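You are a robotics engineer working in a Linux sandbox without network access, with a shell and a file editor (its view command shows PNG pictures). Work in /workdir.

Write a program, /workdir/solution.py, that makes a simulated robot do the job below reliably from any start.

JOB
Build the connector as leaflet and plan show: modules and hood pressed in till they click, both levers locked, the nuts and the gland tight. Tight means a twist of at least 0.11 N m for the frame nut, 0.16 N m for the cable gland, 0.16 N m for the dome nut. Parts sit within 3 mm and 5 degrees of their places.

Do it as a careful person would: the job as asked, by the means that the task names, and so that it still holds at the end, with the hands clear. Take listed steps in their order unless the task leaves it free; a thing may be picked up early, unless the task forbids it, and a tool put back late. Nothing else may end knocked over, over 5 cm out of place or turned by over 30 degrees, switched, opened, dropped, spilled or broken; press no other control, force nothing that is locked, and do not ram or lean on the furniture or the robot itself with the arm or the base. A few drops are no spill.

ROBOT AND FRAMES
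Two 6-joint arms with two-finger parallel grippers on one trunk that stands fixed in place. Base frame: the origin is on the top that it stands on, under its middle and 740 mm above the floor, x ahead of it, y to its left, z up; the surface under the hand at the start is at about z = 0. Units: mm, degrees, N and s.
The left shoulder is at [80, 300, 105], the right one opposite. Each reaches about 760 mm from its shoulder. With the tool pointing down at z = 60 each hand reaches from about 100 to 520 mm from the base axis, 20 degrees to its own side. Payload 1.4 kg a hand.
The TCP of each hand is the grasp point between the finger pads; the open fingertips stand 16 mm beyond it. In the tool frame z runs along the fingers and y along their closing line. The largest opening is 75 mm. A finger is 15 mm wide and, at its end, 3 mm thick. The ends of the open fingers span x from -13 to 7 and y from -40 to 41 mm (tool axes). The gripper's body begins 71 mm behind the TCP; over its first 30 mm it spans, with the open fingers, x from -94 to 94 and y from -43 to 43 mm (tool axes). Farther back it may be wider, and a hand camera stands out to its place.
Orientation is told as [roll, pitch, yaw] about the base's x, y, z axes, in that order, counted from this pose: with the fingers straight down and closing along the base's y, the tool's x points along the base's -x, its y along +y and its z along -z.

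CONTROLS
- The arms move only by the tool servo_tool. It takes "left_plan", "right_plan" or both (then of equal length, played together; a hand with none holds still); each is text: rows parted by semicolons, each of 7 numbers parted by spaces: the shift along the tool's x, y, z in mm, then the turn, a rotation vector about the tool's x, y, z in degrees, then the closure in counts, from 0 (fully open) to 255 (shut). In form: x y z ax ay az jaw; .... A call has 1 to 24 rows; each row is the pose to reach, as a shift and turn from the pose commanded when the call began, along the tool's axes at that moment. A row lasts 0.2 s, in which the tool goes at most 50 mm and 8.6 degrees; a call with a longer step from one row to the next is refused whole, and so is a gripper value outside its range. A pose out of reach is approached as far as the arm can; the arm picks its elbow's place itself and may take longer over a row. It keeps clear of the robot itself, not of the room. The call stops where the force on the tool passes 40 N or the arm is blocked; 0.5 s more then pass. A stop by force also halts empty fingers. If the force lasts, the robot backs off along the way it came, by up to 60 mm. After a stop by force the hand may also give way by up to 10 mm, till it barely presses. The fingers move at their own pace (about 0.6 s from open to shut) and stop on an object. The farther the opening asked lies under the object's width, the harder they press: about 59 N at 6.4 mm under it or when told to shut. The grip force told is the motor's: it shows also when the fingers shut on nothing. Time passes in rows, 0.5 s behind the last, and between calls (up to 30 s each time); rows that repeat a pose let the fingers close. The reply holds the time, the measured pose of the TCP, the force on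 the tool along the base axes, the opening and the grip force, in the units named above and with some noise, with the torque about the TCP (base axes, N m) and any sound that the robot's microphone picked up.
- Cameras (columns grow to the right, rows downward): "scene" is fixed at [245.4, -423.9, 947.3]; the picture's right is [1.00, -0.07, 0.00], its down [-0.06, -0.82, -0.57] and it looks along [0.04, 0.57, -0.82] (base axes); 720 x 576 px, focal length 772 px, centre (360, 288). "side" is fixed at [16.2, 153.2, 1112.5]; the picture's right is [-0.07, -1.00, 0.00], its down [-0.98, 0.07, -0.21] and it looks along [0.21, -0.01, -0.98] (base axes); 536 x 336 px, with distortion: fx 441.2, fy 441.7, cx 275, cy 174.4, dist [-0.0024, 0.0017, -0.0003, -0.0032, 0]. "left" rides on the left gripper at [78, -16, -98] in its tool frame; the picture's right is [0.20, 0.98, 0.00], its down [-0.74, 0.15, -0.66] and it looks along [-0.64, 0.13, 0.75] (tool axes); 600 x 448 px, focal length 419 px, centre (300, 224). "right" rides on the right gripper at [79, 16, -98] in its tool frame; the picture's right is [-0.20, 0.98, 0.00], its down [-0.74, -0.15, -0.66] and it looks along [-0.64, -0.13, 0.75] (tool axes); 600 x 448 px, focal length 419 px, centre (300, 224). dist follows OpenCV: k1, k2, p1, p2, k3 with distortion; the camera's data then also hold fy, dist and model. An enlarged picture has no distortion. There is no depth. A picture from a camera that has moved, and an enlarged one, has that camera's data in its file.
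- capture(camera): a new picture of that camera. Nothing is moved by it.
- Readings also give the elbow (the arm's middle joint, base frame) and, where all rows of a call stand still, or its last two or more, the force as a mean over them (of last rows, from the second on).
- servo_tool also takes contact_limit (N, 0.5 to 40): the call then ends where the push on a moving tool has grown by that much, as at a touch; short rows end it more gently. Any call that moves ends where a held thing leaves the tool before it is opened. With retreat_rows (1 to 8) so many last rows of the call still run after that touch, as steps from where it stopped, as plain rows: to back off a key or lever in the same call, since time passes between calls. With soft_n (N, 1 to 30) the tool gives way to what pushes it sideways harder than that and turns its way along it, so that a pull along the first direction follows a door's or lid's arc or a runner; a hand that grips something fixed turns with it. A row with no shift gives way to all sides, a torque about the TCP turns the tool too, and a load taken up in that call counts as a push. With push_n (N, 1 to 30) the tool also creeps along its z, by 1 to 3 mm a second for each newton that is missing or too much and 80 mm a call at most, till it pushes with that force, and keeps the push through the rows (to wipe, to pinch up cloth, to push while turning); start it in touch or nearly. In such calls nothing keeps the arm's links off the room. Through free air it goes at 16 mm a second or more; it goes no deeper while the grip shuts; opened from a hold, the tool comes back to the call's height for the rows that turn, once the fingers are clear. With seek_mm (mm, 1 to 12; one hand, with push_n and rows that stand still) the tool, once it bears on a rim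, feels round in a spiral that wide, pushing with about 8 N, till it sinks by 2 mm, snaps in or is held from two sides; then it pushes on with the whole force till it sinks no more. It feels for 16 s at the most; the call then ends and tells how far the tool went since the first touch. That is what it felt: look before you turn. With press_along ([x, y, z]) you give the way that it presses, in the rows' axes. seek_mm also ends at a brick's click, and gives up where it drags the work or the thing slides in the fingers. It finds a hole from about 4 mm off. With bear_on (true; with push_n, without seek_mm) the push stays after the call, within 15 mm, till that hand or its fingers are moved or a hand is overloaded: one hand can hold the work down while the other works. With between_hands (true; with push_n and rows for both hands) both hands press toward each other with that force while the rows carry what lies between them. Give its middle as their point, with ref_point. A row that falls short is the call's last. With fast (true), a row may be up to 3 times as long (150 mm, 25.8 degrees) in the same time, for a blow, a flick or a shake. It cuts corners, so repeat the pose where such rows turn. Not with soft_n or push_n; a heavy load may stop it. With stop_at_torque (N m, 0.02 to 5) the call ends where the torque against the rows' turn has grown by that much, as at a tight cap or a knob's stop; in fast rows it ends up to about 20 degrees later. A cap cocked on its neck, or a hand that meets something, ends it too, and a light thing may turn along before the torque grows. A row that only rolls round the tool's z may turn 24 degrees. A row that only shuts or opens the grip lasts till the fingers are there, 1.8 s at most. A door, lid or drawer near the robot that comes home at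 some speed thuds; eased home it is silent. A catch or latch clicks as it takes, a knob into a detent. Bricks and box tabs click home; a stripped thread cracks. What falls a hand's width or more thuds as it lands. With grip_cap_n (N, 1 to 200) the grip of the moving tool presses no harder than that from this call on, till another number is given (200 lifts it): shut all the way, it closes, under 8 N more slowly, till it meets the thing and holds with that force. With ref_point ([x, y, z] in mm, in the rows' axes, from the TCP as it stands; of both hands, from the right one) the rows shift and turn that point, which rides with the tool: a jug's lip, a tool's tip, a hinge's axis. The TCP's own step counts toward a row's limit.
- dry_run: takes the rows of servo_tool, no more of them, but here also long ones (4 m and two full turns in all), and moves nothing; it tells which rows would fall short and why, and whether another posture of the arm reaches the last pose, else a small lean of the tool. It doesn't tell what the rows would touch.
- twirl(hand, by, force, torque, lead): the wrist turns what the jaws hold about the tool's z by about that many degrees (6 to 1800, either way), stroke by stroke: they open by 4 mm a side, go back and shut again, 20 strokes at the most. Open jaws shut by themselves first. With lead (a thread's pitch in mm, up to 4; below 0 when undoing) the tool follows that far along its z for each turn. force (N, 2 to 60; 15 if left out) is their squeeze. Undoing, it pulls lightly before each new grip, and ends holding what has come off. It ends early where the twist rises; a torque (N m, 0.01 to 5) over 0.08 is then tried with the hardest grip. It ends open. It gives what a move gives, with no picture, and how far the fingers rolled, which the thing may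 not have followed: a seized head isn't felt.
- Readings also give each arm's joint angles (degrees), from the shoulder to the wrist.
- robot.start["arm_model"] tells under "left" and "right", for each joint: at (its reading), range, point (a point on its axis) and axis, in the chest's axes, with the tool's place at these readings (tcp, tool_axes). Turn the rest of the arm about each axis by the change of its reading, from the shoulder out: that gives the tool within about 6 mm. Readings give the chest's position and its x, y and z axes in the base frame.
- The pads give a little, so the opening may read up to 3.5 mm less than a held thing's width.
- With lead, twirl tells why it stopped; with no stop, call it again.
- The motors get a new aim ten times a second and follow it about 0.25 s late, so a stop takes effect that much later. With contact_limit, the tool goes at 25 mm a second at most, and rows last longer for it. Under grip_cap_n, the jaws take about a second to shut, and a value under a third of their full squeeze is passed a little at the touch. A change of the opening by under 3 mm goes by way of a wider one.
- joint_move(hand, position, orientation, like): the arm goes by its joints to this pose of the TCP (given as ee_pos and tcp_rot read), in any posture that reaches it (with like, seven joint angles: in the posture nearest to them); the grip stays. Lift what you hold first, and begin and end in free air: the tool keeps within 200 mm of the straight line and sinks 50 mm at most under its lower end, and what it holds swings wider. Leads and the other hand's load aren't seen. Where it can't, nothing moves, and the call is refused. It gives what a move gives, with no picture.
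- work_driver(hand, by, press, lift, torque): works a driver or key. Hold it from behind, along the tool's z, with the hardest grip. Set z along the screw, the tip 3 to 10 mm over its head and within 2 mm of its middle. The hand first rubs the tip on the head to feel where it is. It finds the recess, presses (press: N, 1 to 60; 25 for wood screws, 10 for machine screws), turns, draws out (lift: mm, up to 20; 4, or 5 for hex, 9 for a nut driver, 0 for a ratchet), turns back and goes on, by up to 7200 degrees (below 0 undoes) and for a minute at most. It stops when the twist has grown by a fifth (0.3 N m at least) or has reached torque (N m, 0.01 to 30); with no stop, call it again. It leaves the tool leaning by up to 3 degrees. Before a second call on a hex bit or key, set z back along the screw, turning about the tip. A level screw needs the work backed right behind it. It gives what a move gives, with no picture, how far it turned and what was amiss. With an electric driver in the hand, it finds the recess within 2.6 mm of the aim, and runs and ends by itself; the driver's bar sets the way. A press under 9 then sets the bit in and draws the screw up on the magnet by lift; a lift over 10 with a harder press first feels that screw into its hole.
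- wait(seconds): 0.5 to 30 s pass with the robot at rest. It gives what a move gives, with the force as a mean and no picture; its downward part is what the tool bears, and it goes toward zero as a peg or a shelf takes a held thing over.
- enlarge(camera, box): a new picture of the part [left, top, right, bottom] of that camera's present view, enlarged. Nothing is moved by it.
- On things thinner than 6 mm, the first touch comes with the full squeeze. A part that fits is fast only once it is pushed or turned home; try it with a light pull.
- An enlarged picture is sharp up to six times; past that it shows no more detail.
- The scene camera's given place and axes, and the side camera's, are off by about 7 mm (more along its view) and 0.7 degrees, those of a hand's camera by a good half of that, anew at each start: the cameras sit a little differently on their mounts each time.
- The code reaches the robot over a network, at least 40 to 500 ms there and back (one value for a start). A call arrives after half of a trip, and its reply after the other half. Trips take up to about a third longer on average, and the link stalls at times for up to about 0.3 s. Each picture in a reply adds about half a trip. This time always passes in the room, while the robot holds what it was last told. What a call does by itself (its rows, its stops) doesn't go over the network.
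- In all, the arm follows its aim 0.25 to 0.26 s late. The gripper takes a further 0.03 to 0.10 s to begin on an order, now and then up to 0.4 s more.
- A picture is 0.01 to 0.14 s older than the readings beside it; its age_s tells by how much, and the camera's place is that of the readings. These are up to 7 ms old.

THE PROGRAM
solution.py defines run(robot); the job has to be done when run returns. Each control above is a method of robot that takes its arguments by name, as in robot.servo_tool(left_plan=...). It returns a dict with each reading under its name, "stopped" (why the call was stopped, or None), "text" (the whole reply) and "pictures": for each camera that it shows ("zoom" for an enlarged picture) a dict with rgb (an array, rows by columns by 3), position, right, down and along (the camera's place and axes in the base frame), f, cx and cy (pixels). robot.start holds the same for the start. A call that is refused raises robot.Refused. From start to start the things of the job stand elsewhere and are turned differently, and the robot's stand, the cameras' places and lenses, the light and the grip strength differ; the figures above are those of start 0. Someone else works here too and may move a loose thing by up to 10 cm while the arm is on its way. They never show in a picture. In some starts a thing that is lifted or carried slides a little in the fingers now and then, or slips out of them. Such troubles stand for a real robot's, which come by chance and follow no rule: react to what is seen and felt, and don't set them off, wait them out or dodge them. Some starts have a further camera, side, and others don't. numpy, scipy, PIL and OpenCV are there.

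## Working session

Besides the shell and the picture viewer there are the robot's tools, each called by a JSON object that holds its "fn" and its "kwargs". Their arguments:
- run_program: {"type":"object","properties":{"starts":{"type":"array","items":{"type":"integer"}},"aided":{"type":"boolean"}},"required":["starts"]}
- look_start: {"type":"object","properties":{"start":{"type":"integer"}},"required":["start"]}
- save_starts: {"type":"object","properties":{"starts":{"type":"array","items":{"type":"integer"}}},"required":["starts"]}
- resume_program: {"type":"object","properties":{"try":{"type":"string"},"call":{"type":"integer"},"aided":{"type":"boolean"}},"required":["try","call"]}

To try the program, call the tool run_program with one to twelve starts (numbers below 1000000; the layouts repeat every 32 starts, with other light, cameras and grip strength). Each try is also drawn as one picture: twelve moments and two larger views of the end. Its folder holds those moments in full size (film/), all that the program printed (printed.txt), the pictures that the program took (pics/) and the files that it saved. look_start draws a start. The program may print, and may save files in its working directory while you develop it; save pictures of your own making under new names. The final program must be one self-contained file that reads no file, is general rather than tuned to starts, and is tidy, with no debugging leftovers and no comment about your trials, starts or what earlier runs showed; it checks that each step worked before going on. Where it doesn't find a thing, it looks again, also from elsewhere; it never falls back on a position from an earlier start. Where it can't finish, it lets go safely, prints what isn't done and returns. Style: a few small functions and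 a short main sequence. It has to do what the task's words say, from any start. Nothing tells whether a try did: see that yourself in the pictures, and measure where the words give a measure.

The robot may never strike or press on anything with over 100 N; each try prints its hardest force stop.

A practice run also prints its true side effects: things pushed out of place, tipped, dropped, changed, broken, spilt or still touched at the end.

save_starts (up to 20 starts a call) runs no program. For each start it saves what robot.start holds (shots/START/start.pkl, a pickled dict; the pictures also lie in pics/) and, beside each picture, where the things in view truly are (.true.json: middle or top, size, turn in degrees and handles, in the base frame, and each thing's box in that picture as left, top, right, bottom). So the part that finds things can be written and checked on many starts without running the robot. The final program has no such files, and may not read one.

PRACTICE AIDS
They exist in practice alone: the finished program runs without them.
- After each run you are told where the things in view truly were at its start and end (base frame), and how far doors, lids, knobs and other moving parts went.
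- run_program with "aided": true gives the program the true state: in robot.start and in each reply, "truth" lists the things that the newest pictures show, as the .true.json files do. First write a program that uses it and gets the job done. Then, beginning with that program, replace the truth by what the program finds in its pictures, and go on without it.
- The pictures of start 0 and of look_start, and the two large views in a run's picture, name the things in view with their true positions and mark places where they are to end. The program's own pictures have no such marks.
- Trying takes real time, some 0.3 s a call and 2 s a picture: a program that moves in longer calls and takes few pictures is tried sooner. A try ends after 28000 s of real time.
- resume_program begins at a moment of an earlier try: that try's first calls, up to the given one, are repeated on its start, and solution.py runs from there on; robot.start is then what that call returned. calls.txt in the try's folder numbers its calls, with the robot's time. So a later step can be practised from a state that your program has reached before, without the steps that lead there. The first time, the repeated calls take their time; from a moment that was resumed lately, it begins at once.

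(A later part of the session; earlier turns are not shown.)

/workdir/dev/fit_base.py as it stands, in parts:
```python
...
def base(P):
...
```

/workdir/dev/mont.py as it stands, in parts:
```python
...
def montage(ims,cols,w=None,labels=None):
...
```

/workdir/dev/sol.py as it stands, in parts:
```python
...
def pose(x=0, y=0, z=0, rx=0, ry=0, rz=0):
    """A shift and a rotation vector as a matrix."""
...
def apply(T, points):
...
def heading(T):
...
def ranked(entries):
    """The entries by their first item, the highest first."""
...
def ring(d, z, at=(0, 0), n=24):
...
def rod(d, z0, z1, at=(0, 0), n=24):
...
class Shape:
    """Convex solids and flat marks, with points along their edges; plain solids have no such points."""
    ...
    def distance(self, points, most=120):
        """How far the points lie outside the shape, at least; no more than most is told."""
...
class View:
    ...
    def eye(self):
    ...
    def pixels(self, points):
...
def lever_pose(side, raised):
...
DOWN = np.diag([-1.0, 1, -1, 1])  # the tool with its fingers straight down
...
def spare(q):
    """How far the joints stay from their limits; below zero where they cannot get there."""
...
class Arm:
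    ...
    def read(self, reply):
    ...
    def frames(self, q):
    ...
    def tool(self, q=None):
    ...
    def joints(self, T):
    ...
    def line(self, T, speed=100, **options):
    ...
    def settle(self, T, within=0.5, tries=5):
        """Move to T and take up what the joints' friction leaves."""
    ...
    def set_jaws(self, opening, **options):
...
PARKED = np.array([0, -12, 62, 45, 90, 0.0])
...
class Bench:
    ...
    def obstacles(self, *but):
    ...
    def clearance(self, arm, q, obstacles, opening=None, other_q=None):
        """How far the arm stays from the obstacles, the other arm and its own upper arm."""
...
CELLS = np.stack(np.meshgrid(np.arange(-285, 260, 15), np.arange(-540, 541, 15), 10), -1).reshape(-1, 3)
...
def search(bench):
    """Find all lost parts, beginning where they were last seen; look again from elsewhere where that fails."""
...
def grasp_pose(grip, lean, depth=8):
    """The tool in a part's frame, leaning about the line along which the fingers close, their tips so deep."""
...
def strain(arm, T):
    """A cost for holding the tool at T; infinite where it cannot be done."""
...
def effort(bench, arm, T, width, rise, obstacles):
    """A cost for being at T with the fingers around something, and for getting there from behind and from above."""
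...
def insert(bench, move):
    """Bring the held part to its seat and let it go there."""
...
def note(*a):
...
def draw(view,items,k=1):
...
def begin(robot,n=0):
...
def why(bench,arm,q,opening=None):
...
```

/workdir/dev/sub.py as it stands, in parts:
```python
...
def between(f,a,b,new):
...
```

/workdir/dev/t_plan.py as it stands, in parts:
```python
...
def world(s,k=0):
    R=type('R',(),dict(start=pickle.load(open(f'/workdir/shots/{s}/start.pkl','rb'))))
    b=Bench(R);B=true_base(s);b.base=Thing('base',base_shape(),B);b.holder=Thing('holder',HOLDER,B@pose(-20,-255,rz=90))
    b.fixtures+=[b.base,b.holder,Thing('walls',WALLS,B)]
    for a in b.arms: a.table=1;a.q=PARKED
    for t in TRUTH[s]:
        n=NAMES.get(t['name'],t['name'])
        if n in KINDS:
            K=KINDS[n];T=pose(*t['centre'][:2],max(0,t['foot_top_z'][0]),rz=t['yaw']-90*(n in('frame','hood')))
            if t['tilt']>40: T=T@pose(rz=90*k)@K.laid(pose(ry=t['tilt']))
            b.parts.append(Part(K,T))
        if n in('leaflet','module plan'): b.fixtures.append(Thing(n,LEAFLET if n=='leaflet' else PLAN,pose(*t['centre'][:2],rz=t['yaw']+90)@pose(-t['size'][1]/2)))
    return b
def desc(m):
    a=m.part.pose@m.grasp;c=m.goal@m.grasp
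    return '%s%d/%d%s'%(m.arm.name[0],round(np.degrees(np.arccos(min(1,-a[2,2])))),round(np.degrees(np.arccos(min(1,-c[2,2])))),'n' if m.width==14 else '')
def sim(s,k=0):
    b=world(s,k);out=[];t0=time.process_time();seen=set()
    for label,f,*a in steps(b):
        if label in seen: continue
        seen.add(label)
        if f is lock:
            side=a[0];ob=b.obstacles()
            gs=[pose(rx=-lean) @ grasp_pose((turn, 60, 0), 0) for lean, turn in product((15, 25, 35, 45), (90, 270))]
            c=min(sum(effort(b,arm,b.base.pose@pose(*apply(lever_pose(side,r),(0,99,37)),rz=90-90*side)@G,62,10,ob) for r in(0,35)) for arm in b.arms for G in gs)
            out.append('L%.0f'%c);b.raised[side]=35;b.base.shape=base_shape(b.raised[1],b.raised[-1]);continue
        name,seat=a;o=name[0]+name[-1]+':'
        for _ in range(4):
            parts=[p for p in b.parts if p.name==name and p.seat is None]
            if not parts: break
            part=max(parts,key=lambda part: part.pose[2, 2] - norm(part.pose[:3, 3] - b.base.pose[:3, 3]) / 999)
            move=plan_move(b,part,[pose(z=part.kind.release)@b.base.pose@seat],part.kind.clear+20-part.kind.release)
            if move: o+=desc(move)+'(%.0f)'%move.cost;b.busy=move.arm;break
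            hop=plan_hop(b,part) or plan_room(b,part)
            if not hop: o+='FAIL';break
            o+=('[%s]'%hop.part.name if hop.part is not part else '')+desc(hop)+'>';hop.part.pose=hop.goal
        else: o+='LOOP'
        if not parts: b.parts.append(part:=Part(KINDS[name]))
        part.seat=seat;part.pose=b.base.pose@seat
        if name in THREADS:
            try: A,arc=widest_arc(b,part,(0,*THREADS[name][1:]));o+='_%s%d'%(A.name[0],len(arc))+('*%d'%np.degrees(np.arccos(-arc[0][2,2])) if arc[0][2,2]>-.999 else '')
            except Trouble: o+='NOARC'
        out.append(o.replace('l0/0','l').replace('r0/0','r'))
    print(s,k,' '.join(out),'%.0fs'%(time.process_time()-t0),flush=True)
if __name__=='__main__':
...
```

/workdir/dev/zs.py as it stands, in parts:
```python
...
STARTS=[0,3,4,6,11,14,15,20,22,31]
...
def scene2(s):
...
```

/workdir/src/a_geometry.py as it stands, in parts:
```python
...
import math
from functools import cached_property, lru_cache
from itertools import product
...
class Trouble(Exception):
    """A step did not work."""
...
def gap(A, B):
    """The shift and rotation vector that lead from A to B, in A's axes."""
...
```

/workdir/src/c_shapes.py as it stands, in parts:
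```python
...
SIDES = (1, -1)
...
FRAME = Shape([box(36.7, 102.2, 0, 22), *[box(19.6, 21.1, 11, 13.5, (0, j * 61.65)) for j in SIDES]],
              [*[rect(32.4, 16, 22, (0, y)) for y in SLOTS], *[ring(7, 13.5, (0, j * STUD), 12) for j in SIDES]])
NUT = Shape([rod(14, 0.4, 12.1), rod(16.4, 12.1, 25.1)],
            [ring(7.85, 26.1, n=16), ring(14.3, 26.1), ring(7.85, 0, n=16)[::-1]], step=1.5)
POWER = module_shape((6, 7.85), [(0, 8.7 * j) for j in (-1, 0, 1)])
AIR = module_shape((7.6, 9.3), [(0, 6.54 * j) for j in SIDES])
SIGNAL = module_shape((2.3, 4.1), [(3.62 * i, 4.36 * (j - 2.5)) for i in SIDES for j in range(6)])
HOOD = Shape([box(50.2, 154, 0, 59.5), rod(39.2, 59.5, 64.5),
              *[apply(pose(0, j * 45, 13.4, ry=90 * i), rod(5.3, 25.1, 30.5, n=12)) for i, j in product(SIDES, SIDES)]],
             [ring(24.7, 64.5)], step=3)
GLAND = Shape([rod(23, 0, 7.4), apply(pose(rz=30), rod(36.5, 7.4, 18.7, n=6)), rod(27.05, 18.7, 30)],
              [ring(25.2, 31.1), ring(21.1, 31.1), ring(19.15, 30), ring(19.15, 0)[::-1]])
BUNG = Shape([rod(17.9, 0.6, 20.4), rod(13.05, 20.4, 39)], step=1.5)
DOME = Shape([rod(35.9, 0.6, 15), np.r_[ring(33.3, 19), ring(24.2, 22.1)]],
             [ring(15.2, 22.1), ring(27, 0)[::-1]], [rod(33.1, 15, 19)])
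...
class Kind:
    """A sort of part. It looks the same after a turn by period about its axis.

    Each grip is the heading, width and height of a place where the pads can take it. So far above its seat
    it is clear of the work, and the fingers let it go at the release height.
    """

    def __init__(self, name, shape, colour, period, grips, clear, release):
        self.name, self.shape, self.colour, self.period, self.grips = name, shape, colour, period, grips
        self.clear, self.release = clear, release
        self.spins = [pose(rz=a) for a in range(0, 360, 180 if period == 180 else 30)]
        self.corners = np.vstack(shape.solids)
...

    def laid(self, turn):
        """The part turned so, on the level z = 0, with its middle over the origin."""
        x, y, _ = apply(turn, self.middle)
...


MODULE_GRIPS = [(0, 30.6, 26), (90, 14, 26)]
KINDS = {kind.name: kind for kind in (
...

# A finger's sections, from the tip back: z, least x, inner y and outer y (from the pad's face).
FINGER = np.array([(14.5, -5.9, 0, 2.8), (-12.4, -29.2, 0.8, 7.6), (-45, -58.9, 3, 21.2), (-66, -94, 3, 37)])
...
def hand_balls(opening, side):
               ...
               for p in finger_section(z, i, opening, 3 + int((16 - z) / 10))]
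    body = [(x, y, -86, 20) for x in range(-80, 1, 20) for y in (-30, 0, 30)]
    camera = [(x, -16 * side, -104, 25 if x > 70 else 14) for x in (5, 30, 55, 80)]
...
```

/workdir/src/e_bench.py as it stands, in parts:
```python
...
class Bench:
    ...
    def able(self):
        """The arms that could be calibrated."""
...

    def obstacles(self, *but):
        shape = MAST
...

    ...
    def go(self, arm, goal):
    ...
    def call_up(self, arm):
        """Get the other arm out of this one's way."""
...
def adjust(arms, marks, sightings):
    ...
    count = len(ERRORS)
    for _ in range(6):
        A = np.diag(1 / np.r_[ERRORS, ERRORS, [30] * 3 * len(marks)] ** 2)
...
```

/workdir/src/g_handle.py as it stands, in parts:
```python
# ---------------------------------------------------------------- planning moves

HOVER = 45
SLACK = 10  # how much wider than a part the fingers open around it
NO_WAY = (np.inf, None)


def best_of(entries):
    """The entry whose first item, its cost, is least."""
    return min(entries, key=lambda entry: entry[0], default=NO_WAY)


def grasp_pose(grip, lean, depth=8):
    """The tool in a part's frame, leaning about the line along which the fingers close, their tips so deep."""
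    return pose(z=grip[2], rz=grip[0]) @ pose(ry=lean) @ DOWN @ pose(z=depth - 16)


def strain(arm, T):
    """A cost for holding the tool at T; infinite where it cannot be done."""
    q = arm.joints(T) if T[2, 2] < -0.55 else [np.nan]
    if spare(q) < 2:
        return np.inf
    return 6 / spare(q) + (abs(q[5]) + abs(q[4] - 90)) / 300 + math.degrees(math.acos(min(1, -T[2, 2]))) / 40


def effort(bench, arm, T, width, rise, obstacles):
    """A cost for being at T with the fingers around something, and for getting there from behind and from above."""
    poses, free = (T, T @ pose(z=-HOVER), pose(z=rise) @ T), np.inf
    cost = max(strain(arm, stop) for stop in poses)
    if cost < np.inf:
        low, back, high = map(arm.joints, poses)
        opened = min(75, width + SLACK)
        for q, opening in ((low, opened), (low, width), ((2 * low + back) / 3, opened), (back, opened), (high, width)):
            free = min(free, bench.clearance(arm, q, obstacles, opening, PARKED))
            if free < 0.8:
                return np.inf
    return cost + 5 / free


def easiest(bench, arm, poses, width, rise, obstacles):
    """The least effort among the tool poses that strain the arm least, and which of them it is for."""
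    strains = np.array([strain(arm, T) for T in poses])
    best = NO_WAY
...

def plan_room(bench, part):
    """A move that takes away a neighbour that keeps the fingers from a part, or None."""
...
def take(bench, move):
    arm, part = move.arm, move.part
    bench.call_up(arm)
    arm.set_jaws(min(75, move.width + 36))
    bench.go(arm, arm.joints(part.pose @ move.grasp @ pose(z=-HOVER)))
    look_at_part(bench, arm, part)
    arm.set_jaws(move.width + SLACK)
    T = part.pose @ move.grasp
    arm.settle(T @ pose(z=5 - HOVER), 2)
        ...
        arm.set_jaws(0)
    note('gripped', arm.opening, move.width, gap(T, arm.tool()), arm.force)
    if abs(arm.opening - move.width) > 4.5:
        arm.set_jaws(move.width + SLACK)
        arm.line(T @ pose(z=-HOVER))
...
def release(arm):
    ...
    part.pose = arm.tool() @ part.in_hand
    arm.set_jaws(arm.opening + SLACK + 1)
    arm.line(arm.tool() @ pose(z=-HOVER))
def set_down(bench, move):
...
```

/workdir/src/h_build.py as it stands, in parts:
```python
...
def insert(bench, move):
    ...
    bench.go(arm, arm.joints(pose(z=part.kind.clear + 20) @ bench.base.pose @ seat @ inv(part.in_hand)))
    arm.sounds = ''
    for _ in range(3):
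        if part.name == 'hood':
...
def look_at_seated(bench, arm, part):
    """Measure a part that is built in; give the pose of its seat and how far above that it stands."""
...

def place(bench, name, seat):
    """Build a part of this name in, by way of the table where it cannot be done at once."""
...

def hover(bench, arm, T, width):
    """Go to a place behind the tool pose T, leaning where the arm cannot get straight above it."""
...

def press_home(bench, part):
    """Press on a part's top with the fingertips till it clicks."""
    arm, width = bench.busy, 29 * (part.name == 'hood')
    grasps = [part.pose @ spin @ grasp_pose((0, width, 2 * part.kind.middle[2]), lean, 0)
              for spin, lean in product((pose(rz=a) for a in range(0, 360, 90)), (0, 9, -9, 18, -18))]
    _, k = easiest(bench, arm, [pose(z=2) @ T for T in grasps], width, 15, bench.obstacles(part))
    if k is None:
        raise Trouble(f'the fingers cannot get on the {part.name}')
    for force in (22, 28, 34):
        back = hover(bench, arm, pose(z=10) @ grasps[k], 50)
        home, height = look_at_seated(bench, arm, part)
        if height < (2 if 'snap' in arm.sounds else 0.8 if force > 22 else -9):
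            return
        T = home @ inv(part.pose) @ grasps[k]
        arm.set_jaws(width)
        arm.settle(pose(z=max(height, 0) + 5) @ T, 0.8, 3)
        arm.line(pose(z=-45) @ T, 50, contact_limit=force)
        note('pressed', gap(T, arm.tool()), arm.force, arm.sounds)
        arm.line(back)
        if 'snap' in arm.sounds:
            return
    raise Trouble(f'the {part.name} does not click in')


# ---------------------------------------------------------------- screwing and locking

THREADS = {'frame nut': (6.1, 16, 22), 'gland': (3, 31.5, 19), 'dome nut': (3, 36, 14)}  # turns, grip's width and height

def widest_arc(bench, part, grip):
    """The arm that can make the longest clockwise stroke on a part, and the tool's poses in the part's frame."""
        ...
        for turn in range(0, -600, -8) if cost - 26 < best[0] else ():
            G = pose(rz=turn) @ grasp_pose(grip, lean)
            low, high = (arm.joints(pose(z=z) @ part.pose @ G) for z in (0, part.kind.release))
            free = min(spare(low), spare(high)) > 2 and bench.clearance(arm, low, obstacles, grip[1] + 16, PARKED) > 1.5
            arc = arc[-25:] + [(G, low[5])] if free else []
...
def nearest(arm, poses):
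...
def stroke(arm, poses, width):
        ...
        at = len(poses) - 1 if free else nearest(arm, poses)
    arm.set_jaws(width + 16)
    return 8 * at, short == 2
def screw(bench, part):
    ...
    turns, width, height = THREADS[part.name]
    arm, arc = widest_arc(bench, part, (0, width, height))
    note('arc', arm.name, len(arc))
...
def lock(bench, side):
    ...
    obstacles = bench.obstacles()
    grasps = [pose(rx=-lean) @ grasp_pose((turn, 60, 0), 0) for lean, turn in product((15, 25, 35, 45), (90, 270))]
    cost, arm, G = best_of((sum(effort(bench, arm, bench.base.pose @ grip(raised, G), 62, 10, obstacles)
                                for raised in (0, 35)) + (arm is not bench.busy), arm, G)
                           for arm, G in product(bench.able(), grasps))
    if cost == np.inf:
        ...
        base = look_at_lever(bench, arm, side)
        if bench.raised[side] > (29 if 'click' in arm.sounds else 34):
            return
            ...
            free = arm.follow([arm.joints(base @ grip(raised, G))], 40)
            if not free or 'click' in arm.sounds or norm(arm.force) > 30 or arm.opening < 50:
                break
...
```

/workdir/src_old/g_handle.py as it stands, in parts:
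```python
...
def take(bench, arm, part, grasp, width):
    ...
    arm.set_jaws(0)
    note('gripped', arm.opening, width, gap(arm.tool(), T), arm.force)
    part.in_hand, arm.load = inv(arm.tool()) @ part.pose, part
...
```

```bash
cd /workdir && cat > /tmp/d.py <<'E'
import sys;sys.path.insert(0,'/workdir/dev')
from t_plan import *
def takes(b,p,n=3):
    ob=b.obstacles(p);R=[]
    for arm,grip,lean,depth,spin in product(b.arms,p.kind.grips,range(-180,180,9),(8,4,1),p.kind.spins):
        T=p.pose@spin@grasp_pose(grip,lean,depth)
        if strain(arm,T)<np.inf:
            q=arm.joints(T);R.append((b.clearance(arm,q,ob,min(75,grip[1]+10),PARKED),arm,grip[1],lean,depth,q,effort(b,arm,T,grip[1],45,ob)))
    ps=b.parts;b.parts=[x for x in ps if x is not p]
    for r in ranked(R)[:n]: print('  ',r[1].name,r[2:5],r[5].round(),'%.1f'%r[6],why(b,r[1],r[5],min(75,r[2]+10)))
    b.parts=ps
    print('  leans',sorted({(r[1].name[0],r[3]) for r in R if r[6]<np.inf}))
b=world(29);p=[p for p in b.parts if p.name=='frame'][0];print(p.pose[:3,3],heading(p.pose));takes(b,p)
for s in (12,20,3,11):
  for k in range(4):
    b=world(s,k)
    for p in b.parts:
        if p.pose[2,2]<.5: 
            print(s,k,p.name,apply(inv(b.base.pose)@p.pose,p.kind.middle).round(),p.pose[:2,2].round(1),'pen %.1f'%b.obstacles(p,b.table).distance(apply(p.pose,p.kind.corners)).min());takes(b,p,1)
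b=world(15);ob=b.obstacles()
for arm,lean,turn in product(b.arms,(15,35),(90,270)):
    G=pose(rx=-lean) @ grasp_pose((turn, 60, 0), 0);T=b.base.pose@pose(*apply(lever_pose(-1,0),(0,99,37)),rz=180)@G;q=arm.joints(T)
    if not np.isnan(q[0]): print(arm.name,lean,turn,q.round(),why(b,arm,q,72))
E
python3 /tmp/d.py 2>&1 | sed 's/np.float64//g'
```

```text
[ 72. 140.   0.] 168.0
   right (36.7, 0, 1) [87. 53. 49. 78. 90.  9.] inf ([((0.0), 'mast', -3), ((15.0), 'table', -273), ((71.9), 'frame nut', -21)], 4, 137, 10)
   right (36.7, 0, 4) [87. 53. 49. 77. 90.  9.] inf ([((-3.0), 'mast', -3), ((12.0), 'table', -273), ((68.9), 'frame nut', -21)], 4, 139, 11)
   left (36.7, 0, 8) [ 89. -11. 138.  53.  90. -13.] inf ([((-5.6), 'mast', -21), ((8.0), 'table', -273), ((56.7), 'signal module', -19)], 281, 4, 35)
  leans []
12 0 air module [-79.  37.   7.] [ 1.  -0.2] pen 4.2
   left (30.6, -90, 1) [ -5. -12. 139.  53.  90. -16.] inf ([((-3.9), 'base', -168), ((6.1), 'table', -265), ((40.4), 'frame nut', -156)], 505, -1, 35)
  leans []
12 1 air module [-79.  37.   7.] [0.2 1. ] pen 6.2
   left (30.6, -117, 1) [  3. -29. 150.  55. 117.  81.] inf ([((0.2), 'base', -264), ((3.3), 'table', -269), ((16.0), 'power module', -3)], 443, 33, 25)
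  leans []
12 2 air module [-79.  37.   7.] [-1.   0.2] pen 4.2
   left (30.6, 99, 1) [ -4.  -6. 137.  58.  92. -15.] inf ([((-4.1), 'base', -16), ((5.1), 'table', -267), ((36.3), 'frame nut', -156)], 508, 2, 30)
  leans []
12 3 air module [-79.  37.   7.] [-0.2 -1. ] pen 6.2
   left (30.6, 63, 1) [ 10. -28. 149.  58. 117.  89.] 3.7 ([((2.2), 'base', -266), ((3.3), 'table', -269), ((16.0), 'power module', -3)], 427, 30, 26)
  leans [('l', -99), ('l', -90), ('l', -81), ('l', -72), ('l', -63), ('l', 63), ('l', 72), ('l', 81), ('r', 45)]
20 0 power module [ 79. -95.   7.] [-0.8  0.6] pen 1.3
   right (30.6, -126, 1) [  36.   45.   67.   81.   56. -114.] inf ([((1.7), 'base', -272), ((2.5), 'table', -263), ((3.7), 'gland', -170)], 312, 194, 4)
  leans [('r', -117)]
20 0 power module [-83. -25.   7.] [-0.8  0.6] pen 5.1
   right (30.6, -90, 1) [ 76.  33.  85.  62.  90. -66.] 1.4 ([((6.0), 'table', -267), ((14.5), 'base', -234), ((41.8), 'dome nut', -270)], 93, 220, 26)
  leans [('l', 45), ('l', 54), ('l', 63), ('l', 72), ('l', 81), ('l', 90), ('r', -117), ('r', -108), ('r', -99), ('r', -90), ('r', -81), ('r', -72), ('r', 72), ('r', 81), ('r', 90)]
20 1 power module [ 79. -95.   7.] [-0.6 -0.8] pen 2.0
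   left (30.6, -117, 1) [ 41.  36.  81.  60.  63. -83.] inf ([((0.6), 'base', -264), ((3.3), 'table', -263), ((5.3), 'gland', -224)], 290, 225, 28)
  leans []
20 1 power module [-83. -25.   7.] [-0.6 -0.8] pen 5.6
   left (30.6, -90, 1) [ 69.  10. 118.  52.  90. -59.] 1.3 ([((6.1), 'table', -273), ((10.0), 'base', -44), ((35.9), 'mast', -42)], 215, 157, 36)
  leans [('l', -99), ('l', -90), ('l', -81), ('l', -72), ('l', -63), ('l', 81), ('l', 90), ('r', 54), ('r', 63), ('r', 72), ('r', 81), ('r', 90)]
20 2 power module [ 79. -95.   7.] [ 0.8 -0.6] pen 1.3
   right (30.6, 90, 4) [ 49.  35.  83.  62.  90. -97.] 4.1 ([((2.6), 'gland', -234), ((3.1), 'table', -273), ((3.6), 'base', -20)], 249, 222, 21)
  leans [('r', -108), ('r', 81), ('r', 90)]
20 2 power module [-83. -25.   7.] [ 0.8 -0.6] pen 5.1
   left (30.6, -117, 1) [ 62.  -8. 138.  25. 101.  22.] 2.5 ([((3.3), 'table', -269), ((3.4), 'base', -272), ((40.2), 'dome nut', -262)], 259, 103, 37)
  leans [('l', -135), ('l', -126), ('l', -117), ('l', -108), ('l', -99), ('r', -108), ('r', -99), ('r', 72), ('r', 81), ('r', 90), ('r', 99), ('r', 108)]
20 3 power module [ 79. -95.   7.] [0.6 0.8] pen 2.0
   left (30.6, -126, 1) [ 53.  47.  64.  82. 124. 113.] inf ([((2.2), 'gland', -254), ((2.5), 'table', -262), ((2.9), 'base', -126)], 209, 194, 5)
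  leans [('l', 99), ('l', 108), ('r', -126), ('r', -117)]
20 3 power module [-83. -25.   7.] [0.6 0.8] pen 5.6
   right (30.6, -126, 1) [ 72.  11. 122.  13. 102.  17.] 3.6 ([((2.0), 'base', -266), ((2.5), 'table', -269), ((9.2), 'dome nut', -3)], 143, 204, 53)
  leans [('l', -108), ('l', -99), ('l', 81), ('l', 90), ('l', 99), ('l', 108), ('l', 117), ('r', -126), ('r', -117), ('r', -108), ('r', -99)]
3 0 power module [-83.  35.   7.] [ 0.9 -0.5] pen 1.8
   right (30.6, 90, 1) [  53.  -17.  143.   54.   90. -100.] 3.7 ([((4.9), 'base', -250), ((6.1), 'table', -273), ((6.3), 'air module', -213)], 336, 64, 18)
  leans [('l', -126), ('l', -117), ('l', -108), ('r', -126), ('r', -117), ('r', -108), ('r', -99), ('r', 81), ('r', 90)]
3 1 power module [-83.  35.   7.] [0.5 0.9] pen 5.2
   right (30.6, -81, 1) [ 48.   7. 124.  58.  92. -15.] inf ([((-2.0), 'air module', -224), ((-1.7), 'base', -154), ((5.1), 'table', -273)], 314, 49, 30)
  leans []
3 2 power module [-83.  35.   7.] [-0.9  0.5] pen 1.8
   left (30.6, 81, 1) [73. 57. 44. 74. 96. 46.] inf ([((4.5), 'base', -140), ((5.1), 'table', -262), ((7.1), 'air module', -195)], 57, 210, 14)
  leans [('l', 72), ('r', 72), ('r', 81), ('r', 90)]
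3 3 power module [-83.  35.   7.] [-0.5 -0.9] pen 5.2
   right (30.6, 45, 1) [ 19. -55. 166.  34.  60. -35.] inf ([((-5.4), 'air module', -246), ((1.9), 'table', -263), ((9.4), 'base', -266)], 399, 5, 9)
  leans []
11 0 power module [ 79. -37.   7.] [-0.7  0.7] pen 1.2
   right (30.6, 126, 1) [ 8. 43. 85. 76. 62. 47.] inf ([((1.9), 'base', -264), ((2.8), 'dome nut', -42), ((2.8), 'table', -266)], 444, 172, 12)
  leans [('r', 117)]
11 1 power module [ 79. -37.   7.] [-0.7 -0.7] pen 1.2
   right (30.6, 99, 1) [ 30.  34.  86.  69.  92. -15.] inf ([((-1.0), 'base', -268), ((4.9), 'hood', -104), ((5.1), 'table', -267)], 364, 128, 19)
  leans []
11 2 power module [ 79. -37.   7.] [ 0.7 -0.7] pen 1.2
   right (30.6, -90, 1) [ 19.  23. 101.  56.  90.  64.] 1.3 ([((6.1), 'table', -267), ((8.9), 'base', -250), ((35.4), 'dome nut', -266)], 375, 215, 32)
  leans [('r', -99), ('r', -90), ('r', -81), ('r', -72), ('r', -63), ('r', 72), ('r', 81), ('r', 90)]
11 3 power module [ 79. -37.   7.] [0.7 0.7] pen 1.2
   right (30.6, -90, 1) [ 29.  29.  92.  59.  90. -16.] 1.2 ([((6.1), 'table', -273), ((8.9), 'base', -256), ((15.6), 'hood', -140)], 368, 146, 29)
  leans [('r', -108), ('r', -99), ('r', -90), ('r', -81)]
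right 15 90 [-9. 41. 72. 79. 81. 36.] ([((6.0), 'base', -263), ((27.7), 'table', -267), ((31.4), 'holder', -203)], 537, 155, 9)
right 15 270 [  -0.   24.   92.   74.   80. -136.] ([((6.0), 'base', -273), ((27.6), 'table', -263), ((38.9), 'power module', -156)], 512, 169, -18)
right 35 90 [-12.  61.  46. 103.  72.  28.] ([((6.0), 'base', -271), ((7.9), 'air module', -64), ((20.9), 'holder', -203)], 555, 111, -15)
right 35 270 [  -7.   41.   71.   97.   69. -147.] ([((6.0), 'base', -269), ((26.8), 'table', -269), ((39.4), 'holder', -205)], 533, 136, -29)
```

```bash
cd /workdir && python3 - <<'E'
import sys;sys.path.insert(0,'dev');from sub import *
between('c_shapes.py','MODULE_GRIPS =',"# A finger's sections",'''MODULE_GRIPS = [(30.6, pose(z=26)), (14, pose(z=26, rz=90)), (30.6, pose(z=14)),
                *[(35.8, pose(3, 0, 18, rx=90 * side)) for side in SIDES]]
KINDS = {kind.name: kind for kind in (
    Kind('hood', HOOD, 'grey', 180, [(50.2, pose(0, y, 36, rz=90)) for y in (0, 20, -20)], 41, 1),
    Kind('frame', FRAME, 'grey', 180, [(36.7, pose(0, y, 16, rz=90)) for y in (0, 25, -25)], 19, 3.5),
    Kind('bung', BUNG, 'red', 1, [(12.8, pose(z=33)), (17.9, pose(z=12))], 25, 3),
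    Kind('frame nut', NUT, 'brass', 1, [(16, pose(z=17))], 16, 5),
    Kind('air module', AIR, 'blue', 180, MODULE_GRIPS, 39, 11),
    Kind('signal module', SIGNAL, 'beige', 180, MODULE_GRIPS, 39, 11),
    Kind('power module', POWER, 'black', 180, MODULE_GRIPS, 39, 11),
    Kind('dome nut', DOME, 'black', 1, [(36, pose(z=13))], 34, 4),
    Kind('gland', GLAND, 'silver', 60, [(27, pose(z=29)), (34, pose(z=13))], 12, 3.8))}

''')
sub('c_shapes.py',"Each grip is the heading, width and height of a place where the pads can take it. So far above its seat\n    it is clear of the work, and the fingers let it go at the release height.","Each grip is a width and a pose, along whose y the pads close; the first is the best. At the height clear\n    above its seat the part touches nothing yet, and at the height release the fingers let it go.")
sub('c_shapes.py',"body = [(x, y, -86, 20) for x in range(-80, 1, 20) for y in (-30, 0, 30)]","body = [(x, y, -84, 14) for x in range(-82, 9, 18) for y in (-31, -10, 10, 31)]")
sub('e_bench.py',"[-45:]","[-51:]")
between('g_handle.py','HOVER = 45','def plan_room','''HOVER = 45
NO_WAY = (np.inf, None)
# A move: the tool's pose in the part's frame, the jaws' width on the part and around it, and the part's new pose.
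Move = namedtuple('Move', 'arm part grasp jaws goal')


def best_of(entries):
    """The entry whose first item, its cost, is least."""
    return min(entries, key=lambda entry: entry[0], default=NO_WAY)


def leaning(lean, depth=8):
    """The tool at a grip, leaning about the line along which the fingers close, with their tips so far past it."""
    return pose(ry=lean) @ DOWN @ pose(z=depth - 16)


def slant(T):
    """How far the tool at T is from pointing down."""
    return math.degrees(math.acos(max(-1, min(1, -T[2, 2]))))


def strain(arm, T):
    """A cost for holding the tool at T; infinite where it cannot be done."""
    q = arm.joints(T) if slant(T) < 57 else [np.nan]
    return 6 / spare(q) + (abs(q[5]) + abs(q[4] - 90)) / 300 + slant(T) / 40 if spare(q) > 2 else np.inf


def effort(bench, arm, T, jaws, rise, obstacles):
    """A cost for being at T with the fingers around something, and for getting there from behind and from above."""
    poses, free = (T, T @ pose(z=-HOVER), pose(z=rise) @ T), np.inf
    cost = max(strain(arm, stop) for stop in poses)
    if cost < np.inf:
        low, back, high = map(arm.joints, poses)
        for q, wide in ((low, 1), (low, 0), ((2 * low + back) / 3, 1), (back, 1), (high, 0)):
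            free = min(free, bench.clearance(arm, q, obstacles, jaws[wide], PARKED))
            if free < 0.8:
                return np.inf
    return cost + 5 / free


def easiest(bench, arm, poses, jaws, rise, obstacles):
    """The least effort among the tool poses that strain the arm least, and which of them it is for."""
    strains, best = np.array([strain(arm, T) for T in poses]), NO_WAY
    for rank, k in enumerate(np.argsort(strains)):
        if strains[k] + 0.3 < best[0] and rank < (12 if best[0] < np.inf else 60):
            best = best_of([best, (effort(bench, arm, poses[k], jaws, rise, obstacles), k)])
    return best


def grasps(kind):
    """All ways to hold a part of this kind, as cost, pose and jaws."""
    for (k, (width, grip)), lean in product(enumerate(kind.grips), range(-180, 180, 9)):
        for depth, slack in ((8, 10), (4, 10), (1, 10), (4, 5), (1, 5)):
            yield (8 - depth) / 3 + (10 - slack) / 2 + 2 * min(k, 2), grip @ leaning(lean, depth), (width, width + slack)


def plan_move(bench, part, goals, rise, *ignored):
    """The best move that takes a part to one of the goals, or None."""
    obstacles, spins, options, best = bench.obstacles(part, *ignored), part.kind.spins, [], NO_WAY
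    goals = np.array([goal @ spin for goal, spin in product(goals, spins)]).reshape(-1, 4, 4)
    for arm, (cost, grasp, jaws) in product(bench.able(), grasps(part.kind)):
        if (goals[:, 2] @ grasp[:, 2] < -0.55).any():
            takes = part.pose @ spins @ grasp
            options.append((cost + min(strain(arm, T) for T in takes), cost, arm, grasp, jaws, takes))
    for least, cost, arm, grasp, jaws, takes in sorted(options, key=lambda option: option[0]):
        if least + 1.3 < best[0]:
            take, i = easiest(bench, arm, takes, jaws, HOVER, obstacles)
            if cost + take + 0.7 < best[0]:
                put, k = easiest(bench, arm, goals @ grasp, jaws, rise, obstacles)
                if cost + take + put < best[0]:
                    best = cost + take + put, Move(arm, part, spins[i] @ grasp, jaws, goals[k] @ inv(spins[i]))
    return best[1]


def roomy_places(bench, part):
    """Free places on the table, within easy reach of the arm that is nearest to the base."""
    cells, foot = apply(bench.base.pose, CELLS), bench.nearest().frames(PARKED)[0, :3, 3]
    room = bench.obstacles(bench.table, part).distance(cells) - part.kind.radius
    merit = np.minimum(room, 70) - np.abs(norm(cells - foot, axis=1) - 330).clip(60) / 3
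    merit[(np.abs(CELLS[:, :2]) > (200, 420)).any(1) | (cells[:, 0] < 110) | (room < 20)] = -np.inf
    for _ in range(12):
        if merit.max() > -50:
            yield cells[merit.argmax(), :2]
            merit[norm(cells - cells[merit.argmax()], axis=1) < 70] = -np.inf


def plan_hop(bench, part, *ignored):
    """A move that stands a part on a roomy place, or else lays it there so that it can be stood up; or None."""
    kind, obstacles = part.kind, bench.obstacles(part)
    places = [pose(*at, rz=yaw) for at, yaw in product(roomy_places(bench, part), range(0, 360, 45))]
    move = plan_move(bench, part, places[::2] + places[1::8], HOVER, *ignored)
    if move is None and part.pose[2, 2] < 0.7:
        width, grip = kind.grips[0]
        raises = [spin @ grip @ leaning(45, 1) for spin in kind.spins]
        goals = [place @ rest for place, rest in product(places, kind.rests[1::2]) if any(
            effort(bench, arm, place @ rest @ G, (width, width + 10), HOVER, obstacles) < 6
            for arm, G in product(bench.able(), raises))]
        move = plan_move(bench, part, goals, HOVER, *ignored)
    return move


''')
sub('a_geometry.py','from functools','from collections import namedtuple\nfrom functools')
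sub('c_shapes.py',"self.spins = [pose(rz=a) for a in range(0, 360, 180 if period == 180 else 30)]","self.spins = np.array([pose(rz=a) for a in range(0, 360, 180 if period == 180 else 30)])")
sub('g_handle.py','''    arm, part = move.arm, move.part
    bench.call_up(arm)
    arm.set_jaws(min(75, move.width + 36))''','''    arm, part, (width, opened) = move.arm, move.part, move.jaws
    bench.call_up(arm)
    arm.set_jaws(width + 36)''')
sub('g_handle.py','''    arm.set_jaws(move.width + SLACK)
    T = part''','''    arm.set_jaws(opened)
    T = part''')
sub('g_handle.py',"arm.opening, move.width, gap","arm.opening, width, gap")
sub('g_handle.py','''    if abs(arm.opening - move.width) > 4.5:
        arm.set_jaws(move.width + SLACK)''','''    if abs(arm.opening - width + 1) > 3.8:
        arm.set_jaws(opened)''')
sub('g_handle.py',"arm.opening + SLACK + 1","arm.opening + 11")
sub('e_bench.py','''    def obstacles(self''','''    def heard(self, sound):
        return any(sound in arm.sounds for arm in self.arms)

    def listen(self):
        """Forget the sounds that were heard so far."""
        for arm in self.arms:
            arm.sounds = ''

    def obstacles(self''')
between('h_build.py','def place(','def hover(','''def next_move(bench, part, seat, patient):
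    """The next move that brings a part toward its seat, and whether it is the last one."""
    kind = part.kind
    move = plan_move(bench, part, [pose(z=kind.release) @ bench.base.pose @ seat], kind.clear + 20 - kind.release)
    if move is None or patient and slant(move.goal @ move.grasp) > 30:
        hop = plan_hop(bench, part) or not move and plan_room(bench, part)
        if hop:
            return hop, False
    if move is None:
        raise Trouble(f'the fingers cannot get at the {part.name}')
    return move, True


def place(bench, name, seat):
    """Build a part of this name in, by way of the table where it cannot be done at once."""
    for hops in range(8):
        search(bench)
        parts = [part for part in bench.parts if part.name == name and part.seat is None]
        part = max(parts, key=lambda part: part.pose[2, 2] - norm(part.pose[:3, 3] - bench.base.pose[:3, 3]) / 999)
        move, last = next_move(bench, part, seat, hops < 3)
        note('move', name, last, move.part.name, move.arm.name, move.jaws, slant(move.part.pose @ move.grasp), slant(move.goal @ move.grasp), move.goal[:3, 3])
        take(bench, move)
        if last:
            insert(bench, move)
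            look_at_seated(bench, move.arm, part)
            return part
        set_down(bench, move)
    raise Trouble(f'the {name} could not be brought within reach')


''')
between('h_build.py','def press_home','# -------','''def press_home(bench, part):
    """Press on a part's top with the fingertips till it clicks."""
    width, obstacles = 29 * (part.name == 'hood'), bench.obstacles(part)
    tops = [part.pose @ pose(z=2 * part.kind.middle[2] + 2, rz=yaw) @ leaning(lean, 0)
            for yaw, lean in product(range(0, 360, 90), (0, 9, -9, 18, -18, 27, -27))]
    cost, arm, top = best_of((effort(bench, arm, T, (width, width), 15, obstacles) + (arm is not bench.busy), arm, T)
                             for arm, T in product(bench.able(), tops))
    if cost == np.inf:
        raise Trouble(f'the fingers cannot get on the {part.name}')
    for force in (22, 28, 34):
        back = hover(bench, arm, pose(z=10) @ top, 50)
        home, height = look_at_seated(bench, arm, part)
        if height < (2 if bench.heard('snap') else 0.8 if force > 22 else -9):
            return
        T = home @ inv(part.pose) @ top
        arm.set_jaws(width)
        arm.settle(pose(z=max(height, 0) + 3) @ T, 0.8, 3)
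        arm.line(pose(z=-45) @ T, 50, contact_limit=force)
        note('pressed', gap(T, arm.tool()), arm.force, arm.sounds)
        arm.line(back)
        if bench.heard('snap'):
            return
    raise Trouble(f'the {part.name} does not click in')


''')
sub('h_build.py',"""    arm.sounds = ''
    for _ in range(3):""","""    bench.listen()
    for _ in range(3):""")
sub('h_build.py',"""    arm.sounds = ''
    for _ in range(4):""","""    bench.listen()
    for _ in range(4):""")
sub('h_build.py',"(29 if 'click' in arm.sounds else","(29 if bench.heard('click') else")
sub('h_build.py',"or 'click' in arm.sounds or","or bench.heard('click') or")
sub('h_build.py',"def widest_arc(bench, part, grip):","def widest_arc(bench, part, width, height):")
sub('h_build.py',"G = pose(rz=turn) @ grasp_pose(grip, lean)","G = pose(z=height, rz=turn) @ leaning(lean)")
sub('h_build.py',"grip[1] + 16","width + 16")
sub('h_build.py',"widest_arc(bench, part, (0, width, height))","widest_arc(bench, part, width, height)")
sub('h_build.py',"grasps = [pose(rx=-lean) @ grasp_pose((turn, 60, 0), 0) for lean, turn in product((15, 25, 35, 45), (90, 270))]","holds = [pose(rz=90 * way) @ leaning(-lean * way) for lean, way in product((5, 15, 25, 35), SIDES)]")
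sub('h_build.py',"product(bench.able(), grasps))","product(bench.able(), holds))")
sub('h_build.py',"G), 62, 10, obstacles)","G), (66, 73), 5, obstacles)")
s=open('dev/t_plan.py').read()
a=s.index("            move=plan_move");b=s.index("        else: o+='LOOP'")
s=s[:a]+"""            try: m,last=next_move(b,part,seat,_<3)
            except Trouble: o+='FAIL';break
            o+=('[%s]'%m.part.name if m.part is not part else '')+desc(m)+'>'*(not last);m.part.pose=m.goal;b.busy=m.arm
            if last: break
"""+s[b:]
s=s.replace("(0,*THREADS[name][1:])","*THREADS[name][1:]").replace("'n' if m.width==14 else ''","('' if m.jaws[0]==m.part.kind.grips[0][0] else 'w%d'%m.jaws[0])+'s'*(m.jaws[1]-m.jaws[0]<7)").replace("range(4):","range(6):")
s=s.replace("gs=[pose(rx=-lean) @ grasp_pose((turn, 60, 0), 0) for lean, turn in product((15, 25, 35, 45), (90, 270))]","gs=[pose(rz=90 * way) @ leaning(-lean * way) for lean, way in product((5, 15, 25, 35), SIDES)]").replace("G,62,10,ob","G,(66,73),5,ob")
s=s.replace("if t['tilt']>40: T=T@pose(rz=90*k)@K.laid(pose(ry=t['tilt']))","if t['tilt']>40: T=T@pose(rz=180*((T[:3,0]@B[:3,0]*((T[:3,3]-B[:3,3])@B[:3,0])<0)+k))@K.laid(pose(ry=t['tilt']))")
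s=s.replace("print(s,k,' '.join(out)","print(s,k,' '.join(o for o in out if '>' in o or 'FAIL' in o or 'inf' in o or 'NO' in o or 's' in o[3:] or '/5' in o or '/4' in o or '/36' in o)")
open('dev/t_plan.py','w').write(s)
E
python3 build.py dev/m_sv.py; python3 -c "
import sys;sys.path.insert(0,'dev');from sol import *
print(np.abs(pose(rx=-15)@pose(rz=90)@DOWN@pose(z=-8)-pose(rz=90)@leaning(15)).max(),np.abs(pose(rx=-15)@pose(rz=90)@DOWN@pose(z=-8)-pose(rz=90)@leaning(-15)).max())"
```

```text
1829 lines
2.298774904674523e-16 4.141104721640332
```

```bash
cd /workdir && sed -i 's/leaning(-lean \* way)/leaning(lean * way)/' src/h_build.py dev/t_plan.py && python3 build.py dev/m_sv.py && (timeout 550 python3 dev/t_plan.py "[0,3,4,6,11,29,1,7,9,10,13,14]" > /tmp/a.txt 2>&1 & timeout 550 python3 dev/t_plan.py "[12,15,20,31,(6,1),(15,1),17,19,22,24,30]" > /tmp/b.txt 2>&1; wait); cat /tmp/a.txt /tmp/b.txt
```

```text
1829 lines
0 0 pe:l1/54>l9/9 13s
3 0 ft:l>r9/9_r26 pe:r36/54>r9/9 14s
4 0 se:l>l36/54>l36/36>l9/9 12s
6 0 se:r45/45>l18/18 11s
11 0 pe:r>l45/45>l18/18 16s
29 0 fe:FAIL se:r18/18>l27/27 15s
1 0 pe:r9/9>r9/9 8s
7 0 hd:l>r18/18 9s
9 0 se:r>l pe:r27/27>l 10s
10 0 hd:l18/18>l gd:l>l18/18_l26 11s
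13 0 ae:l45/45w14>l18/18 11s
14 0 se:l27/27w14>l9/9 10s
12 0 se:l45/45>l9/9 ae:lw35>l45/45>l 22s
15 0 se:[bung]r27/27>r54/54w14>r27/27w14>r18/18 se:r36/54>r ae:r36/36>r9/9 24s
20 0 pe:l45/45>l se:l27/27w14>l9/9 se:r27/27w14>l9/9 pe:l>l36/54>l9/9 23s
31 0 se:lw14>l9/9 ae:l45/45>l9/9 11s
6 1 se:ls>l45/45>l9/9 10s
15 1 se:[bung]r27/27>r54/54w14>r27/27w14>r18/18 se:r18/18w35>l45/45>r ae:r36/36>r9/9 14s
17 0 pe:l18/18w14>r9/9 11s
19 0 ae:r>l pe:l27/27>l 12s
22 0  9s
24 0  9s
30 0 se:r45/45>r pe:r36/36>r18/18 9s
```

```bash
cd /workdir && cat > /tmp/d.py <<'E'
import sys;sys.path.insert(0,'/workdir/dev')
from t_plan import *
def takes(b,p,n=3):
    ob=b.obstacles(p);R=[]
    for arm,(c,G,jaws),spin in product(b.arms,grasps(p.kind),p.kind.spins):
        T=p.pose@spin@G
        if strain(arm,T)<np.inf:
            qs=[arm.joints(X) for X in(T,T@pose(z=-45),pose(z=45)@T)]
            if min(map(spare,qs))<2: continue
            cl=[b.clearance(arm,q,ob,min(75,jaws[1]),PARKED) for q in qs];R.append((min(cl),arm,(spin@G)[:3,3].round(),round(slant(T)),jaws,qs[np.argmin(cl)],np.argmin(cl)))
    ps=b.parts;b.parts=[x for x in ps if x is not p]
    for r in ranked(R)[:n]: print('  ',r[1].name,r[2:5],r[5].round(),r[6],why(b,r[1],r[5],min(75,r[4][1])))
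    b.parts=ps
if __name__=='__main__':
  b=world(29);p=[p for p in b.parts if p.name=='frame'][0];print(p.pose[:3,3],heading(p.pose));takes(b,p,8)
E
sed -i 's/\[-45:\]/[-51:]/' dev/harness.py; python3 build.py dev/m_sv.py; python3 /tmp/d.py 2>&1 | sed 's/np.float64//g'; ls shots/29/pics
```

```text
1829 lines
[ 72. 140.   0.] 168.0
   left (array([-0., 23., 31.]), 9, (36.7, 41.7)) [ 89. -15. 139.  48.  88. -13.] 0 ([((-0.5), 'mast', -50), ((14.0), 'table', -278), ((66.9), 'signal module', -113)], 271, 8, 36)
   left (array([  0., -23.,  31.]), 9, (36.7, 46.7)) [ 89.  -7. 135.  60.  92. -12.] 0 ([((8.9), 'mast', -30), ((14.1), 'table', -276), ((67.9), 'signal module', -27)], 291, -1, 28)
   left (array([  0., -23.,  31.]), 9, (36.7, 41.7)) [ 89.  -7. 135.  60.  92. -12.] 0 ([((8.9), 'mast', -30), ((14.1), 'table', -276), ((67.9), 'signal module', -27)], 291, -1, 28)
   left (array([-0., 23., 31.]), 9, (36.7, 46.7)) [ 89. -15. 139.  48.  88. -13.] 0 ([((-0.6), 'mast', -50), ((14.0), 'table', -277), ((68.7), 'signal module', -113)], 271, 8, 36)
   left (array([  0., -23.,  28.]), 9, (36.7, 46.7)) [ 89.  -7. 136.  59.  92. -13.] 0 ([((9.4), 'mast', -30), ((11.1), 'table', -276), ((68.3), 'signal module', -27)], 292, -1, 29)
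   left (array([  0., -23.,  28.]), 9, (36.7, 41.7)) [ 89.  -7. 136.  59.  92. -13.] 0 ([((9.4), 'mast', -30), ((11.1), 'table', -276), ((68.3), 'signal module', -27)], 292, -1, 29)
   left (array([ 0.,  0., 24.]), 0, (36.7, 46.7)) [ 89. -11. 138.  53.  90. -13.] 0 ([((-1.6), 'mast', -30), ((8.0), 'table', -282), ((60.6), 'signal module', -27)], 282, 4, 35)
   left (array([ 0.,  0., 28.]), 0, (36.7, 46.7)) [ 89. -11. 137.  54.  90. -13.] 0 ([((-1.6), 'mast', -30), ((12.0), 'table', -274), ((62.2), 'signal module', -27)], 282, 6, 34)
000_left.json
000_left.png
000_left.true.json
000_right.json
000_right.png
000_right.true.json
000_scene.json
000_scene.png
000_scene.true.json
000_side.json
000_side.png
000_side.true.json
```

View /workdir/shots/29/pics/000_scene.png

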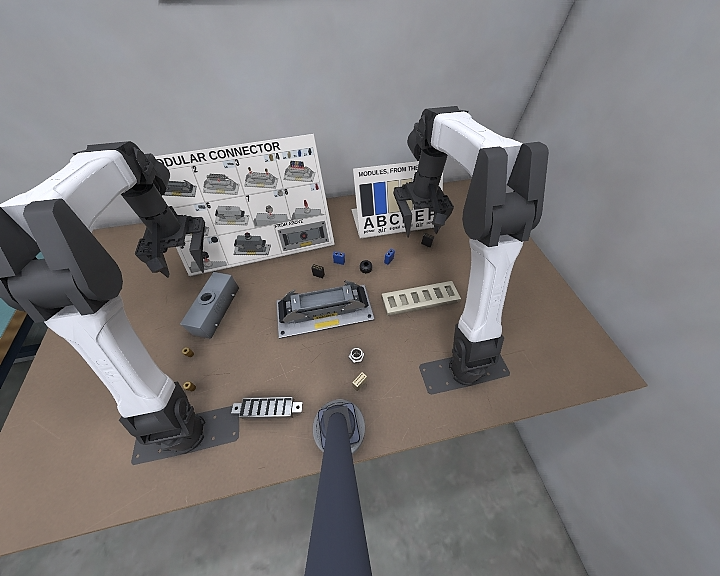

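```bash
cd /workdir && cat > /tmp/e.py <<'E'
import sys;sys.path.insert(0,'/workdir/dev')
from zs import *
ims=[]
M=Shape([rod(120,0,110)],[ring(120,z) for z in(40,80)],step=5)
for s in STARTS:
    b,V=scene2(s)
    for v in V:
        u=v.pixels(np.array([0,0,60.]));d=norm(v.eye-(0,0,60))
        if v.name in('cal','sweep','board') and (u>60).all() and (u<v.size-60).all() and v.free[int(u[1]),int(u[0])] and apply(inv(v.camera),(0,0,60))[2]>50:
            k=110*v.f/d;im=draw(v,[(M,pose())],2);ims.append((v.eye[2]/d,cv2.getRectSubPix(im,(int(4*k),int(4*k)),tuple((2*u).tolist()))))
ims.sort(key=lambda x:x[0]);print(len(ims))
cv2.imwrite('pics/m.png',montage([i for _,i in ims[:6]],3,420))
E
python3 /tmp/e.py
```

```text
12
```

View /workdir/pics/m.png

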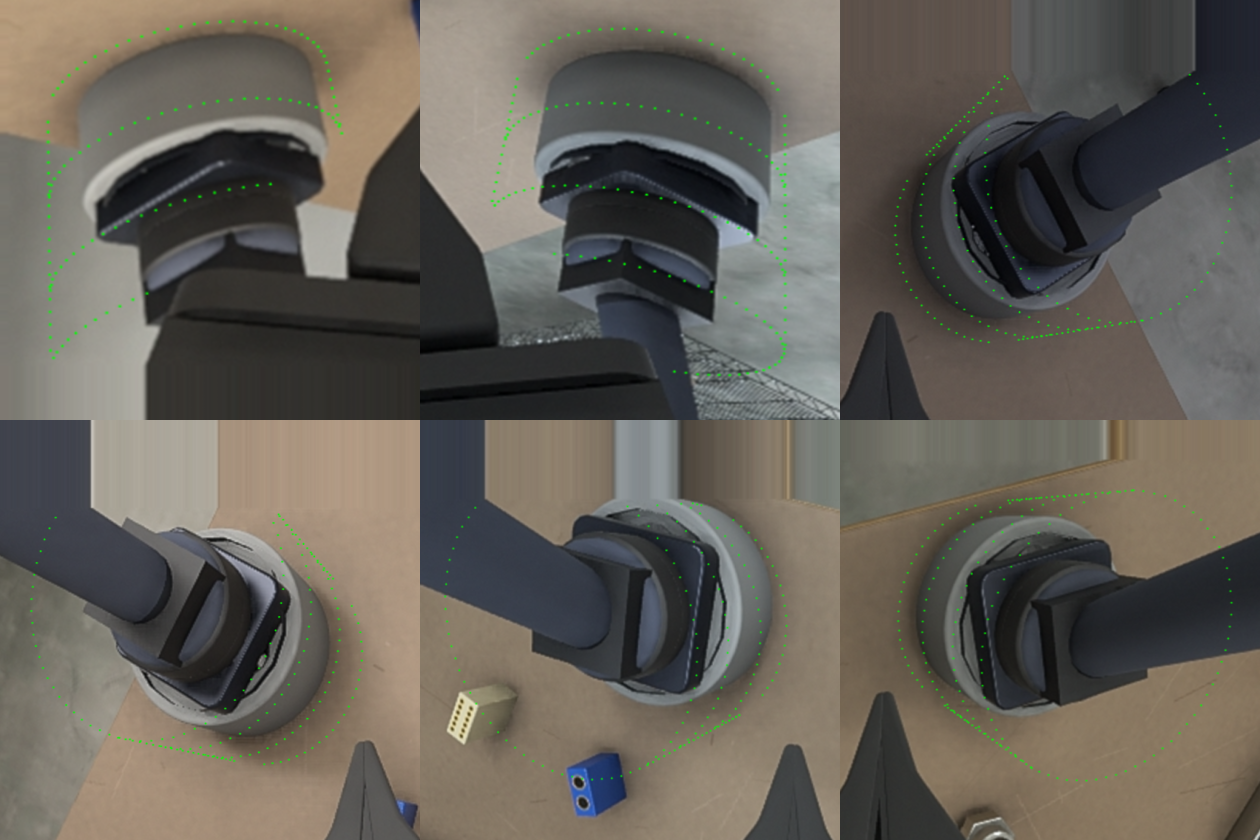

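```bash
cd /workdir && python3 - <<'E'
import sys;sys.path.insert(0,'dev');from sub import *
between('c_shapes.py','MAST =','WALLS =','''MAST = Shape(plain=[rod(108, 0, 68, n=12), rod(80, 68, 120, n=12), np.r_[ring(60, 120, n=8), ring(60, 650, (-150, 0), 8)]])
''')
E
cat > dev/m_full.py <<'E'
_run=run
def run(robot):
    robot=begin(robot)
    try: _run(robot)
    except Exception: traceback.print_exc(file=sys.stdout)
    print('calls',robot.n,'clock',robot.clock,'cpu %.0f'%time.process_time())
E
python3 build.py dev/m_full.py; python3 dev/t_plan.py "[29]"; cat dev/logr.py
```

```text
1816 lines
29 0 se:r>r9/9 9s
import pickle,sys,atexit,time,numpy as np
np.set_printoptions(precision=2,suppress=True,linewidth=200)
class Log:
    """wraps the robot, logs every call to log.pkl"""
    def __init__(s,robot):
        s.r=robot;s.start=robot.start;s.Refused=robot.Refused;s.n=0;s.f=open('log.pkl','wb');s.tag='';s.put('start',{},robot.start)
    def put(s,name,kw,r):
        d={k:v for k,v in r.items() if k!='pictures'}
        d['pictures']={c:{k:v for k,v in p.items() if k!='rgb'} for c,p in r.get('pictures',{}).items()}
        pickle.dump((s.n,name,kw,d,s.tag),s.f);s.f.flush();s.last=r;s.clock=r.get('clock',s.__dict__.get('clock',0))
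    def __getattr__(s,name):
        def call(**kw):
            s.n+=1
            r=getattr(s.r,name)(**kw);s.put(name,kw,r);return r
        return call
def load(run):
    out=[];f=open(run+'/log.pkl','rb')
    while True:
        try: out.append(pickle.load(f))
        except EOFError: return out
def views(run):
    import cv2,glob
    out=[];last=None
    for n,name,kw,d,tag in load(run):
        if 'left_ee_pos' in d: last=d
        if name=='start': continue
        for c,p in d['pictures'].items():
            out.append(dict(p,n=n,cam=kw.get('camera'),zoom=c=='zoom',file=f'{run}/pics/{n:03d}_{c}.png',read=last,tag=tag,truth=d.get('truth')))
    fs=sorted([f for f in glob.glob(run+'/pics/*.png') if not f.split('/')[-1].startswith('000_')],key=lambda f:int(f.split('/')[-1].split('_')[0]))
    for v,f in zip(out,fs): v['file']=f
    return out
def rgb(v):
    import cv2
    if 'rgb' not in v: v['rgb']=cv2.imread(v['file'])[:,:,::-1].copy()
    return v
```

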